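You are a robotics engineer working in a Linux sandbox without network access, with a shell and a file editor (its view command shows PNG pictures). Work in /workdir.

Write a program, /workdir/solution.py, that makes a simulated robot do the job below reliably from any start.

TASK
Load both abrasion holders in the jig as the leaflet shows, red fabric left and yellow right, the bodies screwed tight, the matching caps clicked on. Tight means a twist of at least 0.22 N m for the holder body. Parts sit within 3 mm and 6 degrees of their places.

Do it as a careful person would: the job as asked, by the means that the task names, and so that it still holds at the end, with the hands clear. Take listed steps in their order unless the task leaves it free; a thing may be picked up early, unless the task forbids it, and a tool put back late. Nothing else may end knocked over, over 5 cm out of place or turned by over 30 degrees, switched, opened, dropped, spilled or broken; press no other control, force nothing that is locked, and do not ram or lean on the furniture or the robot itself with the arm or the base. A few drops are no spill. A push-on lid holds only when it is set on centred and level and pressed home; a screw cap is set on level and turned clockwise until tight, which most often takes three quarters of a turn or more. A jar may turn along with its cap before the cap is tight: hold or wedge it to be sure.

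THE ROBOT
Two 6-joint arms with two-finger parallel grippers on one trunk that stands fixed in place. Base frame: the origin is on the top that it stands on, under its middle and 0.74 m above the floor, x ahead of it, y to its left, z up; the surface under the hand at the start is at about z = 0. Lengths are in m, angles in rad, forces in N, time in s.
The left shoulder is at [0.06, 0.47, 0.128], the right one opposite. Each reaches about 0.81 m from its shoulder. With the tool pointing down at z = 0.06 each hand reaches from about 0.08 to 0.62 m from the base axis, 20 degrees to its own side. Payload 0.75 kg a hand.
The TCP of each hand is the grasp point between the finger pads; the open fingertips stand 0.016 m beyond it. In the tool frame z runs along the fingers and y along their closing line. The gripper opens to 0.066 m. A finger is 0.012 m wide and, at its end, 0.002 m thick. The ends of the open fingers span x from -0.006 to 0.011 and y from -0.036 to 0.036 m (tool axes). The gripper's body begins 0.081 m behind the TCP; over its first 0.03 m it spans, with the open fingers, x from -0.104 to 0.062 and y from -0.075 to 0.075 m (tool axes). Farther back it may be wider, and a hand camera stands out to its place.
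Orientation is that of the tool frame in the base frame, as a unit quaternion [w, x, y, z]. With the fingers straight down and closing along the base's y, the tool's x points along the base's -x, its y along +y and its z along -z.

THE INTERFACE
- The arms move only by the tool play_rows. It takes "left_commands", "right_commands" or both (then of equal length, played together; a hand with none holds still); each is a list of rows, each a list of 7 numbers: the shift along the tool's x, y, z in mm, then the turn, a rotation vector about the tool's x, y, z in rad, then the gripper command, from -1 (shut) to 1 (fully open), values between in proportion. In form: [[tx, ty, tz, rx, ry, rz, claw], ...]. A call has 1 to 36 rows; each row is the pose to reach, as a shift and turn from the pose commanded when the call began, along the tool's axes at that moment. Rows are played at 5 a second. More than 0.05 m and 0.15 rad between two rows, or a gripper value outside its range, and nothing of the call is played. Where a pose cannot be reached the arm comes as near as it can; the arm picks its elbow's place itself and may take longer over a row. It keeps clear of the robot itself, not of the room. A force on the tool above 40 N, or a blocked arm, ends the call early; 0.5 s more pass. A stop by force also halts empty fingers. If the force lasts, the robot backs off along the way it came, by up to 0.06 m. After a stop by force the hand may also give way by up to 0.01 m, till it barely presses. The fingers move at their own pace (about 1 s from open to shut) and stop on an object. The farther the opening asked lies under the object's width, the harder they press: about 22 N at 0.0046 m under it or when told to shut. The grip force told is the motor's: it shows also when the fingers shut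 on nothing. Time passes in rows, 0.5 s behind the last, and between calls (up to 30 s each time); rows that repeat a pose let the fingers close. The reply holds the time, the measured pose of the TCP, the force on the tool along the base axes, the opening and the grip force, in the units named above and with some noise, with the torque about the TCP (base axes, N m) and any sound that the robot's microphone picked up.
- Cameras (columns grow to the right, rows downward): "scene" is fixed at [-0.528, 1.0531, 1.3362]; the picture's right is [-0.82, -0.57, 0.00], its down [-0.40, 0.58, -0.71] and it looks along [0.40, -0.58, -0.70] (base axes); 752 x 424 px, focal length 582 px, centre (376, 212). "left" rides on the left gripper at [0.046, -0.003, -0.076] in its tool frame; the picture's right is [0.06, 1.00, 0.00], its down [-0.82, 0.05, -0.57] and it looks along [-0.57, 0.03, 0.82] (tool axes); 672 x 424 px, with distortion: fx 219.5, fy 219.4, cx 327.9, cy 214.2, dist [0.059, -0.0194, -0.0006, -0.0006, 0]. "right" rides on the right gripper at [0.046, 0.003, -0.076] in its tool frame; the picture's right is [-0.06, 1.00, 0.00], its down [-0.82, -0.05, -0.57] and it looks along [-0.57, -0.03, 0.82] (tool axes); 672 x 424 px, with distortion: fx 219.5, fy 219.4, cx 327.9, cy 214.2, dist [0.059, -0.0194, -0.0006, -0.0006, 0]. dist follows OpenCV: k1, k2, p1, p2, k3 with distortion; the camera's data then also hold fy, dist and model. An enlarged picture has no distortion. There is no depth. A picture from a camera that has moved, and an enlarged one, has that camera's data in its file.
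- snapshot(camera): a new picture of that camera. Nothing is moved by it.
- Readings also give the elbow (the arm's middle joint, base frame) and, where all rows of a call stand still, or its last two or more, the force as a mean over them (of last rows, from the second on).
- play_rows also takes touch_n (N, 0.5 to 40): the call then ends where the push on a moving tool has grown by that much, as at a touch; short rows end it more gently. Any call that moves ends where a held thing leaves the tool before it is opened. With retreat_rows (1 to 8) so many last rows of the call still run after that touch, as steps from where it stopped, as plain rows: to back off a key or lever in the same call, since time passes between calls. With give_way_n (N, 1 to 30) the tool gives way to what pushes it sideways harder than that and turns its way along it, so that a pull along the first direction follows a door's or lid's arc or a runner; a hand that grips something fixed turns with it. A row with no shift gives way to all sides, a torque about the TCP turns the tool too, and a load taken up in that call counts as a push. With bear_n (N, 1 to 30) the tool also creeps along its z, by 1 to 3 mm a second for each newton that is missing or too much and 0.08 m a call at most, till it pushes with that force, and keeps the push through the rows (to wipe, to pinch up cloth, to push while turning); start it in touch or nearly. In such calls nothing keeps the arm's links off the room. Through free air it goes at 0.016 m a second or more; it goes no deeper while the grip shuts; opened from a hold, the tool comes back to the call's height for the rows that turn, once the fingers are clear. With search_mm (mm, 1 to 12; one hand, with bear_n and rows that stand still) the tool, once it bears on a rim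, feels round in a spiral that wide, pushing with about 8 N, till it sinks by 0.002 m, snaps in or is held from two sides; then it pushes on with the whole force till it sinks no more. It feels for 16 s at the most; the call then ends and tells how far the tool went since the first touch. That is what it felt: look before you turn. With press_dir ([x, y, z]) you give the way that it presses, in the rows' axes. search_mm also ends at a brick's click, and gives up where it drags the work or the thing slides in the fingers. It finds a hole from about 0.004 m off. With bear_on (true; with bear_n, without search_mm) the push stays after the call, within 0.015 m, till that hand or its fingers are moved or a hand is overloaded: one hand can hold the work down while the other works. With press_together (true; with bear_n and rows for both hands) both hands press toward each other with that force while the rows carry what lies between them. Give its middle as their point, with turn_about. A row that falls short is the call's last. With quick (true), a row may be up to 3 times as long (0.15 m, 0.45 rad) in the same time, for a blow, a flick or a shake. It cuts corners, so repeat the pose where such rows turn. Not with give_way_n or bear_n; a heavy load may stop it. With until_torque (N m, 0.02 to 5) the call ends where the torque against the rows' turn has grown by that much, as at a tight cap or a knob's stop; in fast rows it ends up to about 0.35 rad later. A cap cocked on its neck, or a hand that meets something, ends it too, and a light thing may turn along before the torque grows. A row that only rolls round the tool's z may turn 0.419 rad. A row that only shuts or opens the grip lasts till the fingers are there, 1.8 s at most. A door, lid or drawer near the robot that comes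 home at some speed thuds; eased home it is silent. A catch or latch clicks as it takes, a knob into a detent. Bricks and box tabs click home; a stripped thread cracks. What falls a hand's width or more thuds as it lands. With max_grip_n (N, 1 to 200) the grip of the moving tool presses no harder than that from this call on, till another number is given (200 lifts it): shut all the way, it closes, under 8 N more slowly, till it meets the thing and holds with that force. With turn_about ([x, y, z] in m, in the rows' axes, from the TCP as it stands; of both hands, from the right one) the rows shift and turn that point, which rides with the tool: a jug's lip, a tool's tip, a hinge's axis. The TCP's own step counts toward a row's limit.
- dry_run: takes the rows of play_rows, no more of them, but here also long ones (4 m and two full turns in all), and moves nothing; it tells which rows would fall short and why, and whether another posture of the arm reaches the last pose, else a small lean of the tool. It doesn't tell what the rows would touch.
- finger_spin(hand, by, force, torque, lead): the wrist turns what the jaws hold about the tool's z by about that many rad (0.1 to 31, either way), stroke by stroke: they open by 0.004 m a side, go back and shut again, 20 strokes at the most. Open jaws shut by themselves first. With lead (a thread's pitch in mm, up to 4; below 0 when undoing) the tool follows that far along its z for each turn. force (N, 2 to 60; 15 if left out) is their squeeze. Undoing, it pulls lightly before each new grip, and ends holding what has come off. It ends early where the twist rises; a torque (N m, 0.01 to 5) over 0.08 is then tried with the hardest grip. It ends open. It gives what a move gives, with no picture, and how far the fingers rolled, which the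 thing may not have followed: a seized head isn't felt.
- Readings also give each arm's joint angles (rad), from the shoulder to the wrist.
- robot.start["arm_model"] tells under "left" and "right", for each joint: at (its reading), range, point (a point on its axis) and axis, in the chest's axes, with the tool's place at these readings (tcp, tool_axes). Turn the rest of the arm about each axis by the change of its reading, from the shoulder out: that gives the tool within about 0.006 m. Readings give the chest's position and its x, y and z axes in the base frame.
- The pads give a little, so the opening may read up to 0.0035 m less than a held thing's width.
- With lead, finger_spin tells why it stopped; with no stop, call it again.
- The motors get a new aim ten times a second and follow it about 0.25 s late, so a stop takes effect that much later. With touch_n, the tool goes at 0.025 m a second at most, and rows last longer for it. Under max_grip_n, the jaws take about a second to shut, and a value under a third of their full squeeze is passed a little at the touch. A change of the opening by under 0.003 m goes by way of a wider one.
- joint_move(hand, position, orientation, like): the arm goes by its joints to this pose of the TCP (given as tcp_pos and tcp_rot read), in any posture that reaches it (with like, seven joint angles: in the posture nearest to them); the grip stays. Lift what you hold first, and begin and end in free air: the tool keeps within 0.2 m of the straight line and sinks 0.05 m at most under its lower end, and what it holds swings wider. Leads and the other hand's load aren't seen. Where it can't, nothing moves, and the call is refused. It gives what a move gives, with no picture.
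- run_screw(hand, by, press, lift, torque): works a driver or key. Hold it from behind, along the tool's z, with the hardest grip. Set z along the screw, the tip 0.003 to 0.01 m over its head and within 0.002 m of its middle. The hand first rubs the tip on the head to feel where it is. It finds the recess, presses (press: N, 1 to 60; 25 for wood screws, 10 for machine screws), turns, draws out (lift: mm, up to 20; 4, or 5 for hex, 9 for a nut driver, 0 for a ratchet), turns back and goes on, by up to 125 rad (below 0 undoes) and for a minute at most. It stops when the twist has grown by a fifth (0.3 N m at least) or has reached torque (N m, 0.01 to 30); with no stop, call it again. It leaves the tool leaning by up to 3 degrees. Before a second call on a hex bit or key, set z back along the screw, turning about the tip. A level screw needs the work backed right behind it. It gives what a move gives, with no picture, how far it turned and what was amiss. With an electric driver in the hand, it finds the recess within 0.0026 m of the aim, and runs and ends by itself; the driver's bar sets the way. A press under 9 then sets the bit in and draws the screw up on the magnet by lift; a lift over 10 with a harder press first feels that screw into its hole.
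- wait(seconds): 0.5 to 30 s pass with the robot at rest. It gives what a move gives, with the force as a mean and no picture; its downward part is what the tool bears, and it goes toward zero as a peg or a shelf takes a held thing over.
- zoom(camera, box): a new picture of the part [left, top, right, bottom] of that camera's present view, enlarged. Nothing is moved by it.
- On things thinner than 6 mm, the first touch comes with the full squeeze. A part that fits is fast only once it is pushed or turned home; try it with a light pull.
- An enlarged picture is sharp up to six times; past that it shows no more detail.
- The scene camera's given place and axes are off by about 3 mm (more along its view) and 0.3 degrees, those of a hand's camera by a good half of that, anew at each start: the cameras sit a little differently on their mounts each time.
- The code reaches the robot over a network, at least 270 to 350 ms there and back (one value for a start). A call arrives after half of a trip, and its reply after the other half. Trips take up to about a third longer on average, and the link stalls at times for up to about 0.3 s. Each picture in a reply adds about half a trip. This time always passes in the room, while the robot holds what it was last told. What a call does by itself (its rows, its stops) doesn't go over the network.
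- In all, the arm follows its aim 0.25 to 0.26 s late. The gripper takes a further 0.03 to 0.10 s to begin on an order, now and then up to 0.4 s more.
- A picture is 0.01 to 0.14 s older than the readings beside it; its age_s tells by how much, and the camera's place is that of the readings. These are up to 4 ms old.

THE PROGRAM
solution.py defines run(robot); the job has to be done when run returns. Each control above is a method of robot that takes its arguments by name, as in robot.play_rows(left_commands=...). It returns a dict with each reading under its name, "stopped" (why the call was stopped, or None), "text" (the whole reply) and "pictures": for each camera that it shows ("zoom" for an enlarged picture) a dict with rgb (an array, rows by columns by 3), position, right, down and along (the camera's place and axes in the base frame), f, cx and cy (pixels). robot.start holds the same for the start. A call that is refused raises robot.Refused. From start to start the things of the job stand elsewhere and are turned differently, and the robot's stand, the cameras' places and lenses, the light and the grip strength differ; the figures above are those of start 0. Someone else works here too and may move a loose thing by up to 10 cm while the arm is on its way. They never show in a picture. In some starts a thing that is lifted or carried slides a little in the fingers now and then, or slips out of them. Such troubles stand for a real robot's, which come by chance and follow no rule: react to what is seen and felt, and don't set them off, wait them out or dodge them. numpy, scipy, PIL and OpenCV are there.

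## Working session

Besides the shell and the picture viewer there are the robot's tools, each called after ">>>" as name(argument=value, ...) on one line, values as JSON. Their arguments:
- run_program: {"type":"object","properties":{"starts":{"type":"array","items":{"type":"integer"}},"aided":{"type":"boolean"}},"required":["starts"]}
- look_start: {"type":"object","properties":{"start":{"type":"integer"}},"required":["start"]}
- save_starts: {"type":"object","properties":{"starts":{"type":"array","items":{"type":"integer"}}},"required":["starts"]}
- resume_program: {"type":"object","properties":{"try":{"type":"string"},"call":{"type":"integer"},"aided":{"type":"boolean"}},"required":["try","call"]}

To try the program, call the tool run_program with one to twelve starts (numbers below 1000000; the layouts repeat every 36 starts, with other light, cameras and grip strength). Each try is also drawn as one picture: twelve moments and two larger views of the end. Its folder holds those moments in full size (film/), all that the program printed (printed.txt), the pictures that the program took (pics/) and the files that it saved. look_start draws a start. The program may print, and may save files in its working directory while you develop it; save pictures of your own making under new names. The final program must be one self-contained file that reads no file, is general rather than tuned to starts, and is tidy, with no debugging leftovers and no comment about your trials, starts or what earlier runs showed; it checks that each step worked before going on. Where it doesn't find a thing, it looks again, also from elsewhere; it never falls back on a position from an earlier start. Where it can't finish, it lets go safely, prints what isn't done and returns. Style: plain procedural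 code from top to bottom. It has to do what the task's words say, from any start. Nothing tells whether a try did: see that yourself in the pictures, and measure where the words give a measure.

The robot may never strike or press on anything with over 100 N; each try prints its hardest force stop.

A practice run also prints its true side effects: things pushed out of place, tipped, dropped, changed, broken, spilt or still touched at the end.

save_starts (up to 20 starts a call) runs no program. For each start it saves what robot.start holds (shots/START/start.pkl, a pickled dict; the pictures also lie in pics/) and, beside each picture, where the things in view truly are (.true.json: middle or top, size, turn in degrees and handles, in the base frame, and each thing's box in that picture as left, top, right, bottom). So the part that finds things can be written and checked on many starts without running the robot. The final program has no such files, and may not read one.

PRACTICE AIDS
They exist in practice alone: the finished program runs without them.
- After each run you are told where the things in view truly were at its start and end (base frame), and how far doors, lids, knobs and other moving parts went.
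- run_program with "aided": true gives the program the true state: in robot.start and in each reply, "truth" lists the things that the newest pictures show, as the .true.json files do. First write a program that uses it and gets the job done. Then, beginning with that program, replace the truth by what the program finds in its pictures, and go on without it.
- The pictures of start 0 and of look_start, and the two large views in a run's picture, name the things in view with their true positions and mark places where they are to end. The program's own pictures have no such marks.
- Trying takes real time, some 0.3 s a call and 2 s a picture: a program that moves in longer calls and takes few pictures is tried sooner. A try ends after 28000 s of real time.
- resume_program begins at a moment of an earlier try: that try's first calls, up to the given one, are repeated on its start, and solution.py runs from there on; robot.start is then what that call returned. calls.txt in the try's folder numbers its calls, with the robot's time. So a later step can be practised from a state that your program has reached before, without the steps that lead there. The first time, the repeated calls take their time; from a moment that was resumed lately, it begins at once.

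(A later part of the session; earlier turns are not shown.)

```bash
cd /workdir/dev; grep -v "#dbg$" p2a.py
```

```text
# ---------------------------------------------------------------- pictures

def camera_pose(hand, q):
    p, R = true_pose(hand, q)
    return (p + R @ (hand.mount + hand.mount_shift + hand.calibration[14:17]),
            R @ turn(hand.calibration[11:14]) @ hand.mount_axes)


def look(hand, box=None):
    """A new picture of the hand's camera, or an enlarged part of it, with the camera's true pose."""
    reply = hand.robot.snapshot(camera=hand.name) if box is None else hand.robot.zoom(camera=hand.name, box=box)
    picture = reply["pictures"][hand.name if box is None else "zoom"]
    R = picture_axes(picture) @ hand.mount_axes.T
    hand.q = joints_read(hand, picture["position"] - R @ hand.mount, R, hand.q)
    view = SimpleNamespace(rgb=picture["rgb"].astype(np.float32), q=hand.q, width=hand.width, **lens(picture))
    view.p, view.R = camera_pose(hand, view.q)
    view.tool, view.load = pose(hand), [load_pose(hand)] if hand.load else []
    return view


def look_closely(hand, middle, size):
    """An enlarged picture of a ball of this radius round middle."""
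    p, R = camera_pose(hand, hand.q)
    camera = SimpleNamespace(p=p, R=R, **hand.lens)
    whole = np.array(camera.size)
    part = whole * np.clip(2.6 * size * camera.focus[0] / ((middle - p) @ R[:, 2]) / whole[1], 1 / 3, 0.8)
    corner = np.clip(project(camera, middle) - part / 2, 0, whole - part)
    return look(hand, [int(v) for v in (*corner, *(corner + part))])


def project(view, points):
    local = (points - view.p) @ view.R
    depth = np.maximum(local[..., 2], 1e-3)
    x, y = local[..., 0] / depth, local[..., 1] / depth
    k1, k2, p1, p2 = view.dist[:4]
    r2 = np.minimum(x * x + y * y, 3.6)
    radial = 1 + k1 * r2 + k2 * r2 * r2
    return view.centre + view.focus * np.stack([x * radial + 2 * p1 * x * y + p2 * (r2 + 2 * x * x),
                                                y * radial + p1 * (r2 + 2 * y * y) + 2 * p2 * x * y], -1)


def sample(image, pixels, outside=0.0):
    """Image values at a two-dimensional array of pixel places."""
    return cv2.remap(image, (pixels - 0.5).astype(np.float32), None, cv2.INTER_LINEAR,
                     borderMode=cv2.BORDER_CONSTANT, borderValue=(outside,) * 3)


def blueness(view):
    return view.rgb[..., 2] - 0.5 * (view.rgb[..., 0] + view.rgb[..., 1])


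# ---------------------------------------------------------------- the jig as a calibration target

POCKET = 0.05                   # each pocket from the middle of the jig
PLATE_TOP = 0.008


def hexagon(apothem, yaw=0.0):
    angles = yaw + np.pi / 6 + np.arange(6) * np.pi / 3
    return np.c_[np.cos(angles), np.sin(angles)] * apothem / np.cos(np.pi / 6)


def rectangle(x0, x1, half_width):
    return np.array([[x0, -half_width], [x1, -half_width], [x1, half_width], [x0, half_width]])


def prism_outline(corners, low, high, eye, hollow=False, spacing=0.004):
    """Points, tangents and outward normals of a prism's outline as seen from eye."""
    points, tangents, normals = [], [], []
    for a, b in zip(corners, np.roll(corners, -1, 0)):
        along = unit(b - a)
        normal = np.array([along[1], -along[0]]) * (-1 if hollow else 1)
        z = low if (eye[:2] - a) @ normal > 0 else high
        count = max(3, int(np.linalg.norm(b - a) / spacing))
        for s in (np.arange(count) + 0.8) / (count + 0.6):
            points.append([*(a + (b - a) * s), z])
            tangents.append([*along, 0])
            normals.append([*normal, 0])
    return np.array(points), np.array(tangents), np.array(normals)


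def jig_edges(jig, eye):
    """Edges of the jig's blue: points, tangents and normals that lead out of the blue."""
    eye = eye - jig
    outlines = [prism_outline(rectangle(-0.05, 0.0397, 0.0947), 0.002, 0.0066, eye)]
    dark = [prism_outline(rectangle(-0.048, -0.0388, 0.05), PLATE_TOP, PLATE_TOP, eye)]
    for y in (POCKET, -POCKET):
        dark.append(prism_outline(hexagon(0.03035) + [0, y], PLATE_TOP, 0.0123, eye))
        dark.append(prism_outline(hexagon(0.0258) + [0, y], PLATE_TOP, 0.01115, eye, hollow=True))
    outlines += [(points, tangents, -normals) for points, tangents, normals in dark]
    points, tangents, normals = (np.concatenate(column) for column in zip(*outlines))
    return points + jig, tangents, normals


def edge_profiles(view, image, points, tangents, normals, width):
    """Steps of the image across edges, within width pixels: pixels, normals, offsets and steps."""
    pixels = project(view, points)
    along = unit(project(view, points + tangents * 1e-4) - pixels)
    across = np.c_[along[:, 1], -along[:, 0]]
    across *= np.where(((project(view, points + normals * 1e-4) - pixels) * across).sum(1) < 0, -1, 1)[:, None]
    offsets = np.arange(-width - 1.5, width + 1.6, 0.5)
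    places = pixels[:, None] + across[:, None] * offsets[None, :, None]
    values = sum(sample(image, places + along[:, None] * k) for k in (-1, 0, 1)) / 3
    return pixels, across, offsets[2:-2], values[:, :-4] - values[:, 4:]


def peaks(offsets, strength, preference=1.0):
    """Offset and height of the best peak in each row of strength."""
    inner = strength[:, 1:-1]
    is_peak = (inner >= strength[:, :-2]) & (inner >= strength[:, 2:])
    best = (np.where(is_peak, strength[:, 1:-1], 0) * preference).argmax(1) + 1
    rows = np.arange(len(best))
    before, at, after = strength[rows, best - 1], strength[rows, best], strength[rows, best + 1]
    shift = np.clip(0.25 * (before - after) / np.minimum(before - 2 * at + after, -1e-6), -0.25, 0.25)
    return offsets[best] + shift, np.where(is_peak[rows, best - 1], at, 0)


def robust_fit(residuals, spread, start, scale, rounds=4):
    """Minimise outlier-proof residuals (pixels) under a prior of this spread about zero."""
    x = start.copy()
    steps = np.minimum(spread, 1e-3) * 0.01
    for _ in range(rounds):
        r = residuals(x)
        slope = np.stack([(residuals(x + np.eye(len(x))[i] * steps[i]) - r) / steps[i] for i in range(len(x))], 1)
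        weights = 1 / (1 + (r / scale) ** 2) / max(scale, 0.6) ** 2
        information = slope.T @ (slope * weights[:, None])
        x = x - np.linalg.solve(information + np.diag(spread ** -2.0), slope.T @ (weights * r) + x / spread ** 2)
    return x, residuals(x), information


def shifted(view, x):
    return SimpleNamespace(**dict(vars(view), p=view.p + x[:3], R=turn(x[3:]) @ view.R))


def in_picture(view, pixels, border=4):
    height, width = view.rgb.shape[:2]
    return (pixels > border).all(-1) & (pixels < [width - border, height - border]).all(-1)


# Outline of a finger as its camera sees it, and three of its edges with their outward normals;
# in millimetres along the tool's axes, y counted from the pad.
FINGER_OUTLINE = np.array([[10.5, 0, 15.3], [21.5, 18.2, -38.7], [28.3, 22.7, -48.2], [26.7, 26.8, -53.4],
                           [23.8, 26.5, -57.8], [19.9, 26, -60.1], [12, 36, -64], [-18, 40, -70],
                           [-18.4, 7.7, -66], [-31.5, 9, -52], [-1.5, 0, 15.3]])
FINGER_EDGES = np.array([[[10.52, -0.07, 15.28], [-1.48, -0.07, 15.28], [0, -1, 0]],
                         [[-1.48, -0.07, 15.28], [-17.94, 4.55, -30], [0, -1, 0]],
                         [[7.99, 3.07, 15.28], [12.7, 9.93, -5], [1, 0, 0]]])


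def finger_points(view, points, side):
    p, R = view.tool
    return p + (points / 1000 + [0, view.width / 2, 0]) * [1, side, 1] @ R.T


def finger_mask(view, margin=4):
    """Where the fingers hide the view."""
    mask = np.zeros(view.rgb.shape[:2], np.float32)
    outline = np.concatenate([np.linspace(a, b, 6) for a, b in zip(FINGER_OUTLINE, np.roll(FINGER_OUTLINE, -1, 0))])
    for side in (1, -1):
        polygon = [np.clip(project(view, finger_points(view, outline, side)), -9000, 9000).astype(np.int32)]
        cv2.fillPoly(mask, polygon, 1)
        cv2.polylines(mask, polygon, True, 1, int(2 * margin * view.focus[0] / 220) + 1)
    return mask


def calibrate_mount(hand, view):
    """Find where the camera truly sits on the hand, from the edges of its open fingers."""
    view = SimpleNamespace(**dict(vars(view), p=hand.mount, R=hand.mount_axes, tool=(np.zeros(3), np.eye(3))))
    shares = np.linspace(0.2, 0.85, 14)[:, None]
    points = np.concatenate([a + (b - a) * shares for a, b, _ in FINGER_EDGES])
    points = np.concatenate([finger_points(view, points, side) for side in (1, -1)])
    tangents, normals = (np.repeat(np.concatenate([v, v * [1, -1, 1]]), len(shares), 0)
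                         for v in (unit(FINGER_EDGES[:, 1] - FINGER_EDGES[:, 0]), FINGER_EDGES[:, 2]))
    x, spread = np.zeros(6), np.array([0.003] * 3 + [1e-5] * 3)
    for width in (12, 8, 5, 3, 2):
        pixels, across, offsets, steps = edge_profiles(shifted(view, x), view.rgb.max(2), points, tangents, normals, width)
        offset, strength = peaks(offsets, -steps)
        good = strength > 15
        found = (pixels + across * offset[:, None])[good]
        x, r, _ = robust_fit(lambda x: ((project(shifted(view, x), points[good]) - found) * across[good]).sum(1),
                             spread, x, max(0.3, width / 5))
    if (np.abs(r) < 0.6).sum() < 0.7 * len(points):
        return False
    hand.mount_shift = x[:3]
    return True


def fit_jig(view, jig, widths, spread, start=np.zeros(6), covered=0):
    """The camera's pose that makes the jig's edges fit, and how well that is known; None if they do not."""
    blue, hidden = blueness(view), finger_mask(view) + covered
    x = start
    for width in widths:
        moved = shifted(view, x)
        points, tangents, normals = jig_edges(jig, moved.p)
        pixels, across, offsets, steps = edge_profiles(moved, blue, points, tangents, normals, width)
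        offset, strength = peaks(offsets, steps)
        free = in_picture(view, pixels) & (sample(hidden, pixels[None])[0] < 0.1)
        good = free & (strength > 0.25 * np.percentile(blue, 99.7))
        if good.sum() < 40:
            return None
        found = (pixels + across * offset[:, None])[good]
        x, r, information = robust_fit(lambda x: ((project(shifted(view, x), points[good]) - found) * across[good]).sum(1),
                                       spread, x, max(0.35, width / 5))
    share = (np.abs(r) < 0.7).sum() / free.sum()
    if share < 0.55:
        return None
    moved = shifted(view, x)
    return SimpleNamespace(q=view.q, p=moved.p, R=moved.R, information=information)


def rough_jig_fit(view, jig):
    """Fit the jig in a picture whose pose may be some degrees and centimetres off."""
    blue = np.clip(blueness(view) / 60, -0.3, 1) * (1 - finger_mask(view))
    inside = jig + [[x, y, PLATE_TOP] for x in np.linspace(-0.046, 0.035, 7) for y in np.linspace(-0.09, 0.09, 13)]
    around = jig + np.array([[x, y, 0] for x in (-0.058, 0.048) for y in np.linspace(-0.1, 0.1, 20)]
                            + [[x, y, 0] for y in (-0.103, 0.103) for x in np.linspace(-0.05, 0.04, 10)])

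    def score(x):
        moved = shifted(view, x)
        return (sample(blue, project(moved, inside)[None]).mean()
                - np.maximum(sample(blue, project(moved, around)[None]), 0).mean())

    slides = np.arange(-0.06, 0.061, 0.01)
    x = max((np.array([a, b, 0, 0, 0, 0.0]) for a in slides for b in slides), key=score)
    for size in (2, 2, 1, 1, 1, 0.5, 0.5):
        for axis, step in enumerate((0.003, 0.003, 0.005, 0.02, 0.02, 0.02)):
            change = np.eye(6)[axis] * step * size
            if axis >= 3:
                change[:3] = np.cross(change[3:], view.p + x[:3] - jig)
            x = max((x + change * k for k in (0, -1, 1, -2, 2)), key=score)
    return fit_jig(view, jig, (8, 8, 5, 3, 2, 2), np.array([0.05] * 3 + [0.1] * 3), x)


def recalibrate(hand):
    """Fit the arm's calibration to all its views of the jig."""
    for _ in range(4):
        matrix = np.diag(CALIBRATION_SPREAD ** -2.0)
        vector = -matrix @ hand.calibration
        for seen in hand.views:
            tcp, tool, jacobian, _ = forward(hand, seen.q + joint_errors(hand, seen.q))
            p, R = camera_pose(hand, seen.q)
            slope = np.zeros((6, len(vector)))
            slope[:3, :6] = jacobian[:3] + np.cross(jacobian[3:].T, tool @ hand.mount).T
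            slope[3:, :6] = jacobian[3:]
            slope[:, 6:8] = slope[:, 1:3] * (np.array(levers(hand, seen.q)) - [0.45, 0.28])
            slope[:3, 8:11], slope[3:, 11:14], slope[:3, 14:17] = np.eye(3), tool, tool
            miss = np.r_[seen.p - p + hand.trim, turn_vector(seen.R @ R.T)]
            weight = np.linalg.inv(np.linalg.inv(seen.information) + np.diag([0.0002] * 3 + [0.001] * 3) ** 2)
            weight = weight / np.sqrt(1 + miss @ weight @ miss / 30)
            matrix += slope.T @ weight @ slope
            vector += slope.T @ weight @ miss
        hand.calibration = hand.calibration + np.linalg.solve(matrix, vector)


def ground_map(view, image, z, area, cell):
    """The picture drawn on the level z; rows run along x and columns along y."""
    x, y = np.meshgrid(np.arange(area[0], area[1], cell), np.arange(area[2], area[3], cell), indexing="ij")
    return sample(image, project(view, np.stack([x, y, np.full_like(x, z)], -1)))


def spot_jig(view):
    """Middle of a blue patch of the jig's size, or None."""
    area, cell = (0.05, 0.55, -0.35, 0.35), 0.003
    blue = ground_map(view, (blueness(view) > 35).astype(np.float32), PLATE_TOP, area, cell)
    score = 2 * cv2.boxFilter(blue, -1, (61, 29), normalize=False) - cv2.boxFilter(blue, -1, (81, 49), normalize=False)
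    row, column = np.unravel_index(score.argmax(), score.shape)
    if score[row, column] < 0.45 * 61 * 29:
        return None
    return np.array([area[0] + row * cell + 0.005, area[2] + column * cell, 0.0])
```

```bash
cd /workdir; ls; ls dev | head -100; ls runs | tail -10
```

```text
dev
pics
runs
shots
solution.py
start0
G.npy
base0.py
build.py
bundle.py
cal1.py
cal2.py
cal3.py
cal4.py
dbg.py
e1.py
e2.py
e3.py
e4.py
e5.py
e5run.py
e6.py
e6run.py
e7.py
e7run.py
e8run.py
ed.py
final_032.py
fing.py
fing2.py
kin0.py
lay.py
ld.py
mkheld.py
n.sh
off.py
old1
old2
old3
old4
p1.py
p2a.py
p2b.py
p2c.py
p2d.py
p3a.py
p3b.py
prof.py
secfit.py
show.py
sight.pkl
sight_old.pkl
sight_y.pkl
slim.py
t1.py
t10.py
t11.py
t12.py
t13.py
t14.py
t15.py
t16.py
t17.py
t18.py
t19.py
t2.py
t20.py
t21.py
t22.py
t23.py
t24.py
t25.py
t26.py
t27.py
t28.py
t29.py
t3.py
t4.py
t5.py
t6.py
t7.py
t8.py
t9.py
topple.py
undefined.py
v1.py
views.pkl
views2.pkl
vis0.py
x1.py
x2.py
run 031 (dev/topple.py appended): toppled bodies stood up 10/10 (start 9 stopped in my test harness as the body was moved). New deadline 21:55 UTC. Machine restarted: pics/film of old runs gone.
run 032: FINAL build unaided 144,145,147,150,151,157,160,163 -> 8/8 (copy dev/final_032.py); valid fallback
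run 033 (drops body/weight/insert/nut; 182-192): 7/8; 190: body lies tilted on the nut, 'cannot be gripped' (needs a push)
032_start160
032_start163
033_start182
033_start184
033_start185
033_start188
033_start189
033_start190
033_start191
033_start192
```

```bash
cd /workdir/dev; wc -l p1.py p2a.py p2b.py p2c.py p2d.py p3a.py p3b.py dbg.py; cat build.py; python build.py final OUT=/tmp/final.py; wc /tmp/final.py; awk 'length>120 {print FILENAME": "FNR": "length}' p1.py p2a.py p2b.py p2c.py p2d.py p3a.py p3b.py | wc -l; grep -n "has been moved" *.py | grep "^p"
```

```text
   335 p1.py
   276 p2a.py
   215 p2b.py
   278 p2c.py
   166 p2d.py
   347 p3a.py
   847 p3b.py
    27 dbg.py
  2491 total
"""build.py [final] [RESUME=path] [STOP=n]"""
import sys,re
src=''.join(open('/workdir/dev/'+f).read() for f in('p1.py','dbg.py','p2a.py','p2b.py','p2c.py','p2d.py','p3a.py','p3b.py'))
opt=dict(a.split('=') for a in sys.argv[1:] if '=' in a)
if 'final' in sys.argv:
    out=[]; dedent=None
    for l in src.split('\n'):
        ind=len(l)-len(l.lstrip())
        if dedent is not None and l.strip():
            if ind>dedent: l=l[4:]
            else: dedent=None
        if l.endswith('#dbg-if'): dedent=ind; continue
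        if not l.endswith('#dbg'): out.append(l)
    src='\n'.join(out)
else:
    src+=f"RESUME = {opt.get('RESUME')!r}\nSTOP = {opt.get('STOP',9)}\nDROP = {opt.get('DROP','None')}\nOFFSET = {opt.get('OFFSET',0)}\n"
open(opt.get('OUT','/workdir/solution.py'),'w').write(src); compile(src,'s','exec'); print(len(src.split('\n')),'lines')
2393 lines
  2392  15164 115963 /tmp/final.py
50
p3a.py:347:        raise Moved(f"a {seen.name} has been moved")
```

```bash
cd /workdir/dev; cat p3b.py | head -420
```

```text
# ---------------------------------------------------------------- gripping and setting down

# How each kind is held: fingertips above its foot, width there, opening to go round it, place along the tool's x.
GRIPS = {kind: SimpleNamespace(tips=tips, width=width, opening=opening, x=x) for kind, (tips, width, opening, x) in {
    "nut": (0.01, 0.0436, 0.06, 0.004),
    "fabric": (-0.0012, 0.038, 0.054, 0.0045),
    "foam": (-0.0004, 0.038, 0.054, 0.0045),
    "insert": (0.0095, 0.012, 0.028, 0.004),
    "body": (0.005, 0.052, 0.066, 0.001),
    "spindle": (0.0575, 0.01, 0.034, 0.003),
    "weight": (0.006, 0.052, 0.066, 0.003),
    "cap": (0.003, 0.018, 0.034, 0.004),
}.items()}
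DISCS = ("fabric", "foam")
UPPER = ("spindle", "weight", "cap")        # these go in high enough for the tool to lean as it likes
HEADINGS = np.arange(-18, 18) * np.pi / 18
LEANS = (0, 0.3, -0.35, 0.55, -0.6, 0.8)    # of the tool when it grips, the more awkward the later
SETTING_LEANS = (-0.6, 0.85)                # how far it can lean either way when it puts a part on the mat


def tilt(part):
    return np.arccos(np.clip(part.R[2, 2], -1, 1))


def top(part):
    return corners(part)[:, 2].max()


def in_tool(part, p, R):
    return placed(part.kind, (part.p - p) @ R, R.T @ part.R)


def load_pose(hand):
    return in_world(hand.held, *pose(hand))


def upright_lean(held):
    """The tool's lean at which a held part stands upright."""
    return np.arctan2(-held.R[0, 2], -held.R[2, 2])


def grip_pose(part, R, along=None):
    """Where the tool with these axes takes a part; one that lies on its side, that far from its foot."""
    grip, axis = GRIPS[part.kind], part.R[:, 2]
    askew = upright_lean(in_tool(part, part.p, R))
    if along is not None:
        return part.p + axis * along - R @ [grip.x, 0, TIP - 0.0045 * np.cos(leaning(R)) ** 2], R
    if abs(askew) < 0.21:
        return part.p + axis * grip.tips - R @ [grip.x, 0, TIP], R
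    return part.p + axis * (grip.tips + 0.002 * abs(askew)) - R @ [grip.x + 0.004 * np.sign(askew), 0, TIP], R


def places_on_side(kind):
    """How far from its foot a part can be gripped when it lies on its side, the best place first."""
    if kind == "spindle":
        return 0.069, 0.083, 0.035, 0.023, 0.011
    return [max(0.62 * height(kind), GRIPS[kind].tips + 0.004) if kind != "body" else 0.008]


def grip_poses(part, leans):
    """The poses of the tool in which it can take a part.

    One that is tilted much is taken across its tilt; one that stands on its head, so that it can be laid on its side.
    """
    if tilt(part) < 0.3:
        along_part = axes_toward(part.R[:, 2] if tilt(part) > 0.04 else UP)
        return [grip_pose(part, along_part @ downward(yaw, lean)) for yaw in HEADINGS for lean in leans]
    if tilt(part) > 2.8 and part.kind in UPPER:
        return [grip_pose(flipped(part), downward(yaw, lean)) for yaw in HEADINGS for lean in leans if abs(lean) > 0.55]
    toward = np.arctan2(part.R[1, 2], part.R[0, 2])
    if part.kind in DISCS:
        return [grip_pose(part, downward(yaw), 0) for yaw in (toward, toward + np.pi)]
    if tilt(part) < 0.75:
        return [grip_pose(part, downward(yaw, lean * share)) for share in (1, 0.5, 0)[:len(leans)]
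                for yaw, lean in ((toward, -tilt(part)), (toward + np.pi, tilt(part)))]
    return [grip_pose(part, downward(yaw, lean), along) for along in places_on_side(part.kind)
            for yaw in (HEADINGS if tilt(part) > 2.95 else (toward, toward + np.pi)) for lean in leans]


def hover_level(part):
    """The height from which the open hand looks at a part."""
    return max(top(part) + 0.012, CRUISE) + TIP


def best_pose(hand, poses, level, obstacles, kind, preferred, shunned=()):
    """Of these poses, each approached from level, the one with most room and near the preferred heading; or None."""
    plans = []
    for p, R in poses:
        if can_stand(hand, np.r_[p[:2], level], R):
            room = min(clearance(obstacles, p, R, GRIPS[kind].opening, None, GRIPS[kind].width), room_at_base(hand, p, R))
            if abs(leaning(R)) > 0.1:
                at, axes = straightening(hand, p, R)[-1]
                at = np.r_[at[:2], min(ceiling(hand, at), 0.25)]
                room = min(room, clearance(obstacles, at, axes, GRIPS[kind].opening) - 0.01, room_at_base(hand, at, axes))
            yaw = unwrapped(hand, p, R)
            merit = (min(room, 0.012) - 0.002 * abs(yaw - preferred) - 0.006 * abs(leaning(R))
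                     - 0.005 * sum(abs(wrap(yaw - other)) < 0.5 for other in shunned))
            plans.append(SimpleNamespace(hand=hand, p=p, R=R, yaw=yaw, room=room, merit=merit))
    return next((plan for plan in sorted(plans, key=lambda plan: -plan.merit)
                 if not 0.2 < abs(leaning(plan.R)) < 0.9 or wrist_follows(hand, plan.p, plan.R)), None)


def plan_grip(hand, part, obstacles, leans=(0,), shunned=(), righting=False):
    """This hand's best grip; with righting, one from which the part can be put down so that it falls upright."""
    preferred = np.arctan2(part.R[1, 2], part.R[0, 2]) if 0.75 < tilt(part) < 2.8 else bearing(hand, part.p)
    poses = [pose for pose in grip_poses(part, leans)
             if not righting or SETTING_LEANS[0] - 0.8 < upright_lean(in_tool(part, *pose)) < SETTING_LEANS[1] + 0.8]
    return best_pose(hand, poses, hover_level(part), obstacles, part.kind, preferred, shunned)


def choose_grip(job, part, takers):
    """The best grip of either hand, rather a taker's, or None. The tool leans only where it has to."""
    toppled = part.kind not in UPPER + DISCS and tilt(part) > 0.75
    for leans, righting in [(LEANS, True)] * int(toppled) + [(LEANS[:1], False), (LEANS[:4], False), (LEANS, False)]:
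        plans = [plan_grip(hand, part, posts(job, part), leans, job.failed_headings, righting) for hand in job.hands]
        plans = [plan for plan in plans if plan and plan.room > -0.005]
        if any(plan.room > (0 if righting else 0.003) for plan in plans):
            break
    bonus = 0.02 if part.kind == "spindle" else 0.008
    return max(plans, default=None, key=lambda plan: plan.merit + bonus * any(plan.hand is hand for hand in takers)
               + 0.01 * min(ceiling(plan.hand, plan.p, plan.R), 0.2))


def locate(job, view, part):
    """Find where exactly a part is, from close above it. Returns how far that is from where it was thought to be."""
    if part.place == "loose":
        others = [other for other in job.parts if other.place == "jig"]
        seen = fit_part([view], part, np.array([0.003, 0.003, 0.0007, 0.03, 0.03, 0.03]), 0.003, others)
    elif part.place == "mat":
        seen = fit_standing(view, part, 0.009)
        if seen.support < 0.45:
            seen = max(strays(job, view, [part.name], part.p, 0.06, part), key=lambda stray: stray.score, default=seen)
    elif part.kind == "spindle":
        seen = fit_part([view], part, np.array([0.001, 0.001, 0, 0.02, 0.02, 0]), 0.003, floor=0.03)
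    else:
        discs = [disc for disc in discs_on_rack([view], part.name, part.pedestal) if disc.score > 0.25]
        fits = [(fit_on_rack(view, disc), disc.score) for disc in discs or [part]]
        seen = max(fits, key=lambda fit: fit[0].support + fit[1])[0]
        note('   discs', [(round(float(s), 2), round(float(tilt(d)), 2), round(float(d.support), 2)) for d, s in fits])  #dbg
    note('   seen', view.index, part.name, seen.support, (seen.p - part.p) * 1000, seen.R[:, 2])  #dbg
    seen.name = part.name
    if seen.support < 0.45 or part.place == "mat" and not has_its_texture(view, seen):
        part.place = "lost" if part.place == "loose" else part.place
        raise Moved(f"the {part.name} is not where it was")
    shift = np.linalg.norm(seen.p - part.p) + 0.03 * np.linalg.norm(seen.R[:, 2] - part.R[:, 2])
    part.p, part.R = seen.p, seen.R
    return shift


def holds(hand, kind):
    return -0.0038 < hand.width - GRIPS[kind].width < 0.0015


def check_grip(hand, kind):
    if not holds(hand, kind):
        raise Trouble(f"the {hand.name} hand does not hold the {kind}")


def close_round(hand, part, goal, R):
    """Lower the open fingers round a part and shut them; a little higher up if they meet a wider step of it."""
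    deeper = 0.0015 if part.kind in DISCS and part.place == "mat" else 0.0
    part.place = "lost"
    if goal[2] < top(part) + TIP:
        settle(hand, np.r_[goal[:2], top(part) + TIP + 0.008], R, 0.002, 3)
    for higher in (0.0, 0.0013):
        if higher:
            set_opening(hand, GRIPS[part.kind].opening)
        settle(hand, goal + UP * 0.006, R, 0.0012, 4)
        for beyond in (deeper, deeper + 0.002):
            move(hand, goal + UP * (higher - beyond), R, 0.008)
            note('   lower', (pose(hand)[0] - goal) * 1000)  #dbg
            if pose(hand)[0][2] < goal[2] + 0.003 + higher:
                break
        else:
            raise Trouble(f"the fingers do not get round the {part.name}")
        set_opening(hand, 0.0)
        note('   gripped', part.name, hand.width * 1000, hand.reply[hand.name + '_grip_force'], (pose(hand)[0] - goal) * 1000)  #dbg
        if hand.width < GRIPS[part.kind].width + 0.0015:
            break
    check_grip(hand, part.kind)


def pick(job, part, takers):
    """Look at a part from above, grip it and lift it. Returns the hand that holds it."""
    for _ in range(3):
        plan = choose_grip(job, part, takers)
        if plan is None:
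            part.place = "lost" if part.place == "loose" else part.place
            raise Trouble(f"the {part.name} cannot be gripped as it lies")
        hand = plan.hand
        note('pick', hand.name, part.name, part.p * 1000, 'yaw', plan.yaw, leaning(plan.R), 'room', plan.room * 1000, 't', hand.robot.t)  #dbg
        hand.trim, hand.opening = np.zeros(3), GRIPS[part.kind].opening
        job.failed_headings.append(plan.yaw)
        travel(job, hand, np.r_[plan.p[:2], hover_level(part)], plan.R)
        job.failed_headings.pop()
        view = look_at_jig(job, hand)
        if locate(job, view, part) < 0.007:
            break
    if job.wary:
        check_surroundings(job, view, part.p)
    goal, R = max(grip_poses(part, LEANS),
                  key=lambda option: np.trace(option[1].T @ plan.R) - np.linalg.norm(option[0] - plan.p))
    job.failed_headings.append(plan.yaw)
    close_round(hand, part, goal, R)
    held = in_tool(part, *pose(hand))
    held.p[1], held.R = 0, turn(np.cross(held.R[:, 2], unit(held.R[:, 2] * [1, 0, 1]))) @ held.R
    hand.load, hand.held, hand.gripped, part.place = part, held, held, "hand"
    move(hand, goal + UP * (0.032 if part.kind == "spindle" else 0.025), R, 0.008)
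    check_grip(hand, part.kind)
    job.failed_headings = []
    return hand


def fit_load(views, gripped):
    """Fit a held part, in the tool's frame, as it was gripped or as slid and turned between the pads."""
    kind, pivot = gripped.kind, UP * TIP

    def fit(start, spread, search):
        seen = fit_part(views, start, np.array(spread), search, axes=np.eye(3)[:, [0, 2, 1]], pivot=pivot)
        swing = seen.R[:, 2] - gripped.R[:, 2]
        seen.shift = np.linalg.norm(seen.p - gripped.p + swing * ((pivot - gripped.p) @ gripped.R[:, 2]))
        seen.merit = (seen.support - 0.3) * min(seen.edges / usual, 1) - 6 * seen.shift - 0.3 * np.linalg.norm(swing)
        return seen

    def best(fits):
        return max(fits, key=lambda seen: seen.merit)

    def moved(shift, angle):
        about = turn([0, angle, 0])
        return placed(kind, pivot + about @ (gripped.p - pivot) + [shift, 0, 0], about @ gripped.R)

    usual = len(edge_matches(views, gripped, (), -1.0)) + 1
    swings = (0, -0.04, 0.04, -0.08, 0.08) if kind == "spindle" else (0,)
    close = best(fit(moved(0, angle), [0.0015, 0.0006, 0.0006, 0.01, 0.01, 0.02], 0.003) for angle in swings)
    if close.support > 0.72:
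        return close
    sinking = 0.0006 if kind in DISCS else 0.005
    starts = [(angle, shift) for angle in np.linspace(-0.3, 0.3, 13 if kind == "spindle" else 5) for shift in (0, -0.007, 0.007)]
    slid = best(fit(moved(shift, angle), [0.008, sinking, 0.0006, 0.01, 0.01, 0.08], 0.008)
                for angle, shift in starts)
    ray = unit(centre(slid) - views[0].p)
    slid = best(fit(placed(kind, slid.p + ray * depth, slid.R), [0.001, 0.0008, 0.0005, 0.01, 0.01, 0.04], 0.001)
                for depth in ((0,) if kind in DISCS else (0, -0.003, 0.003, -0.006, 0.006)))
    note('   slid?', close.support, slid.support, close.merit, slid.merit, (centre(slid) - centre(gripped)) * 1000, upright_lean(slid) - upright_lean(gripped))  #dbg
    return slid if slid.merit > close.merit + 0.05 else close


def glimpse(hand):
    """An enlarged picture of the held part, with the camera's pose in the tool's frame."""
    kind = hand.held.kind
    view = look_closely(hand, centre(load_pose(hand)), np.hypot(radius(kind), height(kind) / 3))
    p, R = view.tool
    view.p, view.R, view.tool = (view.p - p) @ R, R.T @ view.R, (np.zeros(3), np.eye(3))
    return view


def measure_load(hand):
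    """Find how the part sits in the fingers. Returns whether it shows there.

    It is seen from two heights, so that edges behind it are not taken for its own.
    """
    check_grip(hand, hand.held.kind)
    if not hand.glimpses:
        hand.glimpses.append(glimpse(hand))
        rise(hand, pose(hand)[0][2] + 0.015)
    hand.glimpses[2:] = []
    hand.glimpses.append(glimpse(hand))
    seen = fit_load(hand.glimpses, hand.gripped)
    latest = edge_matches(hand.glimpses[-1:], seen, (), -1.0)
    note('   held', hand.glimpses[-1].index, seen.kind, seen.support, np.mean(latest), (centre(seen) - centre(hand.gripped)) * 1000, upright_lean(seen))  #dbg
    LOG[hand.glimpses[-1].index].update(held=seen, gripped=hand.gripped, tool=pose(hand))  #dbg
    if len(hand.glimpses) > 2 and sum(latest) < 0.7 * seen.support * len(latest):
        hand.glimpses = []
        return measure_load(hand)
    if seen.support > 0.4:
        hand.held = placed(seen.kind, seen.p, seen.R)
        hand.gripped = hand.held if seen.shift > 0.003 else hand.gripped
    return seen.support > 0.4


def let_go(hand, place):
    """Open the fingers and rise clear of the part."""
    part, at = hand.load, load_pose(hand)
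    part.p, part.R, part.place, hand.load = at.p, at.R, place, None
    set_opening(hand, GRIPS[part.kind].opening)
    rise(hand, hover_level(part) + 0.004)


def rise(hand, level):
    p, R = aimed_pose(hand)
    move(hand, np.r_[p[:2], max(min(level, ceiling(hand, p, R) + 0.01), p[2])], R, 0.012)


def stays_lying(held):
    return held.kind in UPPER and abs(upright_lean(held)) > 0.9


def resting_pose(held, spot, yaw):
    """The tool's pose that puts a held part on the mat, as upright as it can be got. Discs fall flat by themselves."""
    lean = upright_lean(held) - np.copysign(np.pi / 2, upright_lean(held)) * stays_lying(held)
    R = downward(yaw, 0 if held.kind in DISCS else np.clip(lean, *SETTING_LEANS))
    lowest = (np.r_[corners(held), TIP_CORNERS] @ R[2]).min()
    return np.r_[(spot - R @ centre(held))[:2], -lowest], R


def laid_flat(part):
    axis = unit(part.R[:, 2] * [1, 1, 0])
    return placed(part.kind, np.r_[centre(part)[:2], radius(part.kind)] - axis * height(part.kind) / 2, axes_toward(axis))


def plan_stopover(job, giver, takers, obstacles):
    """A free spot on the mat where the giver can put its part and a taker can grip it again among these obstacles."""
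    held, now, best = giver.held, posts(job), None
    lying = stays_lying(held)
    spots = [np.array([x, y, 0.0]) for x in np.arange(0.08, 0.36, 0.0125) for y in np.arange(-0.275, 0.276, 0.0125)]
    size = max(radius(held.kind), height(held.kind) / 2)
    gaps = [(np.linalg.norm(obstacles[:, :2] - spot[:2], axis=1) - obstacles[:, 2]).min() - size for spot in spots]
    for taker in takers:
        usable = [(min(gap, 0.035) - 0.03 * np.linalg.norm(spot - job.jig), spot) for gap, spot in zip(gaps, spots)
                  if gap > 0.006 and min(ceiling(giver, spot), ceiling(taker, spot)) > CRUISE + 0.035]
        for _, spot in sorted(usable, key=lambda entry: -entry[0])[:120:3]:
            for headings in HEADINGS[::2, None] if lying else [HEADINGS]:
                poses = [resting_pose(held, spot, yaw) for yaw in headings]
                there = laid_flat(in_world(held, *poses[0])) if lying else placed(held.kind, spot)
                give = best_pose(giver, poses, cruising_level(giver), now, held.kind, bearing(giver, spot))
                take = give and plan_grip(taker, there, obstacles)
                if take and is_fit_to_set_in(in_tool(there, take.p, take.R)) \
                        and (best is None or min(give.merit, take.merit) > best.merit + 0.001):
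                    best = SimpleNamespace(spot=spot, yaw=give.yaw, merit=min(give.merit, take.merit),
                                           room=min(give.room, take.room))
            if best and best.merit > 0.009:
                return best
    if best is None or best.room < -0.002:
        raise Trouble(f"there is no free spot for the {giver.load.name}")
    return best


def set_down(job, hand, takers, obstacles):
    """Put the held part on the mat where one of the takers gets at it."""
    part, stopover = hand.load, plan_stopover(job, hand, takers, obstacles)
    note('set down', hand.name, part.name, stopover.spot * 1000, 'yaw', stopover.yaw, 'room', stopover.room * 1000, 't', hand.robot.t)  #dbg
    p, R = resting_pose(hand.held, stopover.spot, stopover.yaw)
    travel(job, hand, np.r_[p[:2], cruising_level(hand)], R)
    view = look_at_jig(job, hand)
    if job.wary:
        check_surroundings(job, view, stopover.spot)
    shows = holds(hand, part.kind) and measure_load(hand)
    p, R = resting_pose(hand.held, stopover.spot, stopover.yaw)
    settle(hand, p + UP * 0.008, R, 0.002, 3)
    move(hand, p - UP * 0.0025, R, 0.006)
    note('   down', (pose(hand)[0] - p) * 1000)  #dbg
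    stands = shows and part.kind != "spindle" and tilt(load_pose(hand)) < (0.9 if part.kind in DISCS else 0.2)
    let_go(hand, "mat" if stands else "lost")
    if stands:
        part.p[2], part.R = 0.0, np.eye(3)


# ---------------------------------------------------------------- building a holder

COLLAR = 0.022                  # top of a nut in its pocket
SLANT = 0.45                    # the fabric goes in aslant: if it caught on the collar, it would jam in the nut's hole
# Height of each kind's foot when it is set in, and when it meets the rim or tip that it has to pass on the way there.
SEATS = {"nut": (0.008, 0.0123), "fabric": (0.0105, 0.029), "foam": (0.0125, COLLAR), "insert": (0.0162, COLLAR),
         "body": (0.021, 0.0345), "spindle": (0.038, 0.0575), "weight": (0.092, 0.13), "cap": (0.12, 0.13)}
BODY_TIGHT = 0.0165             # the body's foot when it is screwed home
TIGHT = 0.45                    # N m read, with the wrist's friction, when the body's twist is well above what is asked


def tool_for(held, foot, yaw):
    """The tool's pose that has a held part's foot there: upright, a fabric aslant, a nut with its flats as the pocket's."""
    lean = upright_lean(held) if abs(upright_lean(held)) > 0.02 else 0
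    if held.kind == "fabric":
        lean += SLANT
    if held.kind == "nut":
        axes = downward(yaw, lean) @ held.R
        yaw -= wrap(np.arctan2(axes[1, 0], axes[0, 0]), np.pi / 3)
    R = downward(yaw, lean)
    return foot - R @ held.p, R


def is_fit_to_set_in(held):
    if held.kind == "spindle" and (UP * TIP - held.p) @ held.R[:, 2] < 0.042:
        return False
    return -0.6 < upright_lean(held) < 1.8 if held.kind in UPPER else abs(upright_lean(held)) < 0.15


def plan_seating(hand, holder, held, obstacles, aside=0.0):
    """How this hand best sets a part, held like that, into the holder; None if it cannot."""
    seat, entry = SEATS[held.kind]
    foot = np.r_[holder.axis, entry if held.kind in DISCS else seat]
    obstacles = obstacles[(np.linalg.norm(obstacles[:, :2] - holder.axis, axis=1) > 0.015) & (obstacles[:, 3] > 0.02)]
    poses = [tool_for(held, foot, yaw) for yaw in (HEADINGS if upright_lean(held) < 0.9 else [bearing(hand, foot)])]
    plan = best_pose(hand, poses, poses[0][0][2] - foot[2] + entry + 0.016, obstacles, held.kind, -0.8 * holder.side + aside)
    return plan if plan and plan.room > 0 and is_fit_to_set_in(held) else None


def usual_hold(kind, lying=False):
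    part = placed(kind, np.zeros(3), axes_toward([1, 0, 0] if lying else UP))
    return in_tool(part, *grip_pose(part, downward(0), places_on_side(kind)[0] if lying else None))


def drag_free(job, disc):
    """Drag a disc that cannot be gripped down its slope, off whatever it leans on. Returns whether it had to be."""
    grip = choose_grip(job, disc, [])
    if grip is not None and grip.room > -0.004:
        return False
    middle, downhill = centre(disc), unit(disc.R[:, 2] * [1, 1, 0])
    poses = [(middle + UP * (COLLAR + TIP), downward(yaw)) for yaw in HEADINGS]
    plans = [best_pose(hand, poses, hover_level(disc), posts(job, disc), "insert", bearing(hand, middle))
             for hand in job.hands]
    plan = max(filter(None, plans), key=lambda plan: plan.merit + 0.01 * (plan.hand is job.working), default=None)
    disc.place = "lost"
    if plan is None or plan.room < 0:
        raise Trouble(f"the {disc.name} cannot be got at")
    note('drag', disc.name, middle * 1000, downhill, 't', plan.hand.robot.t)  #dbg
    travel(job, plan.hand, np.r_[middle[:2], hover_level(disc)], plan.R)
    look_at_jig(job, plan.hand)
    press_on(plan.hand, [middle, np.r_[middle[:2], corners(disc)[:, 2].min() + 0.002] + downhill * 0.025])
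```

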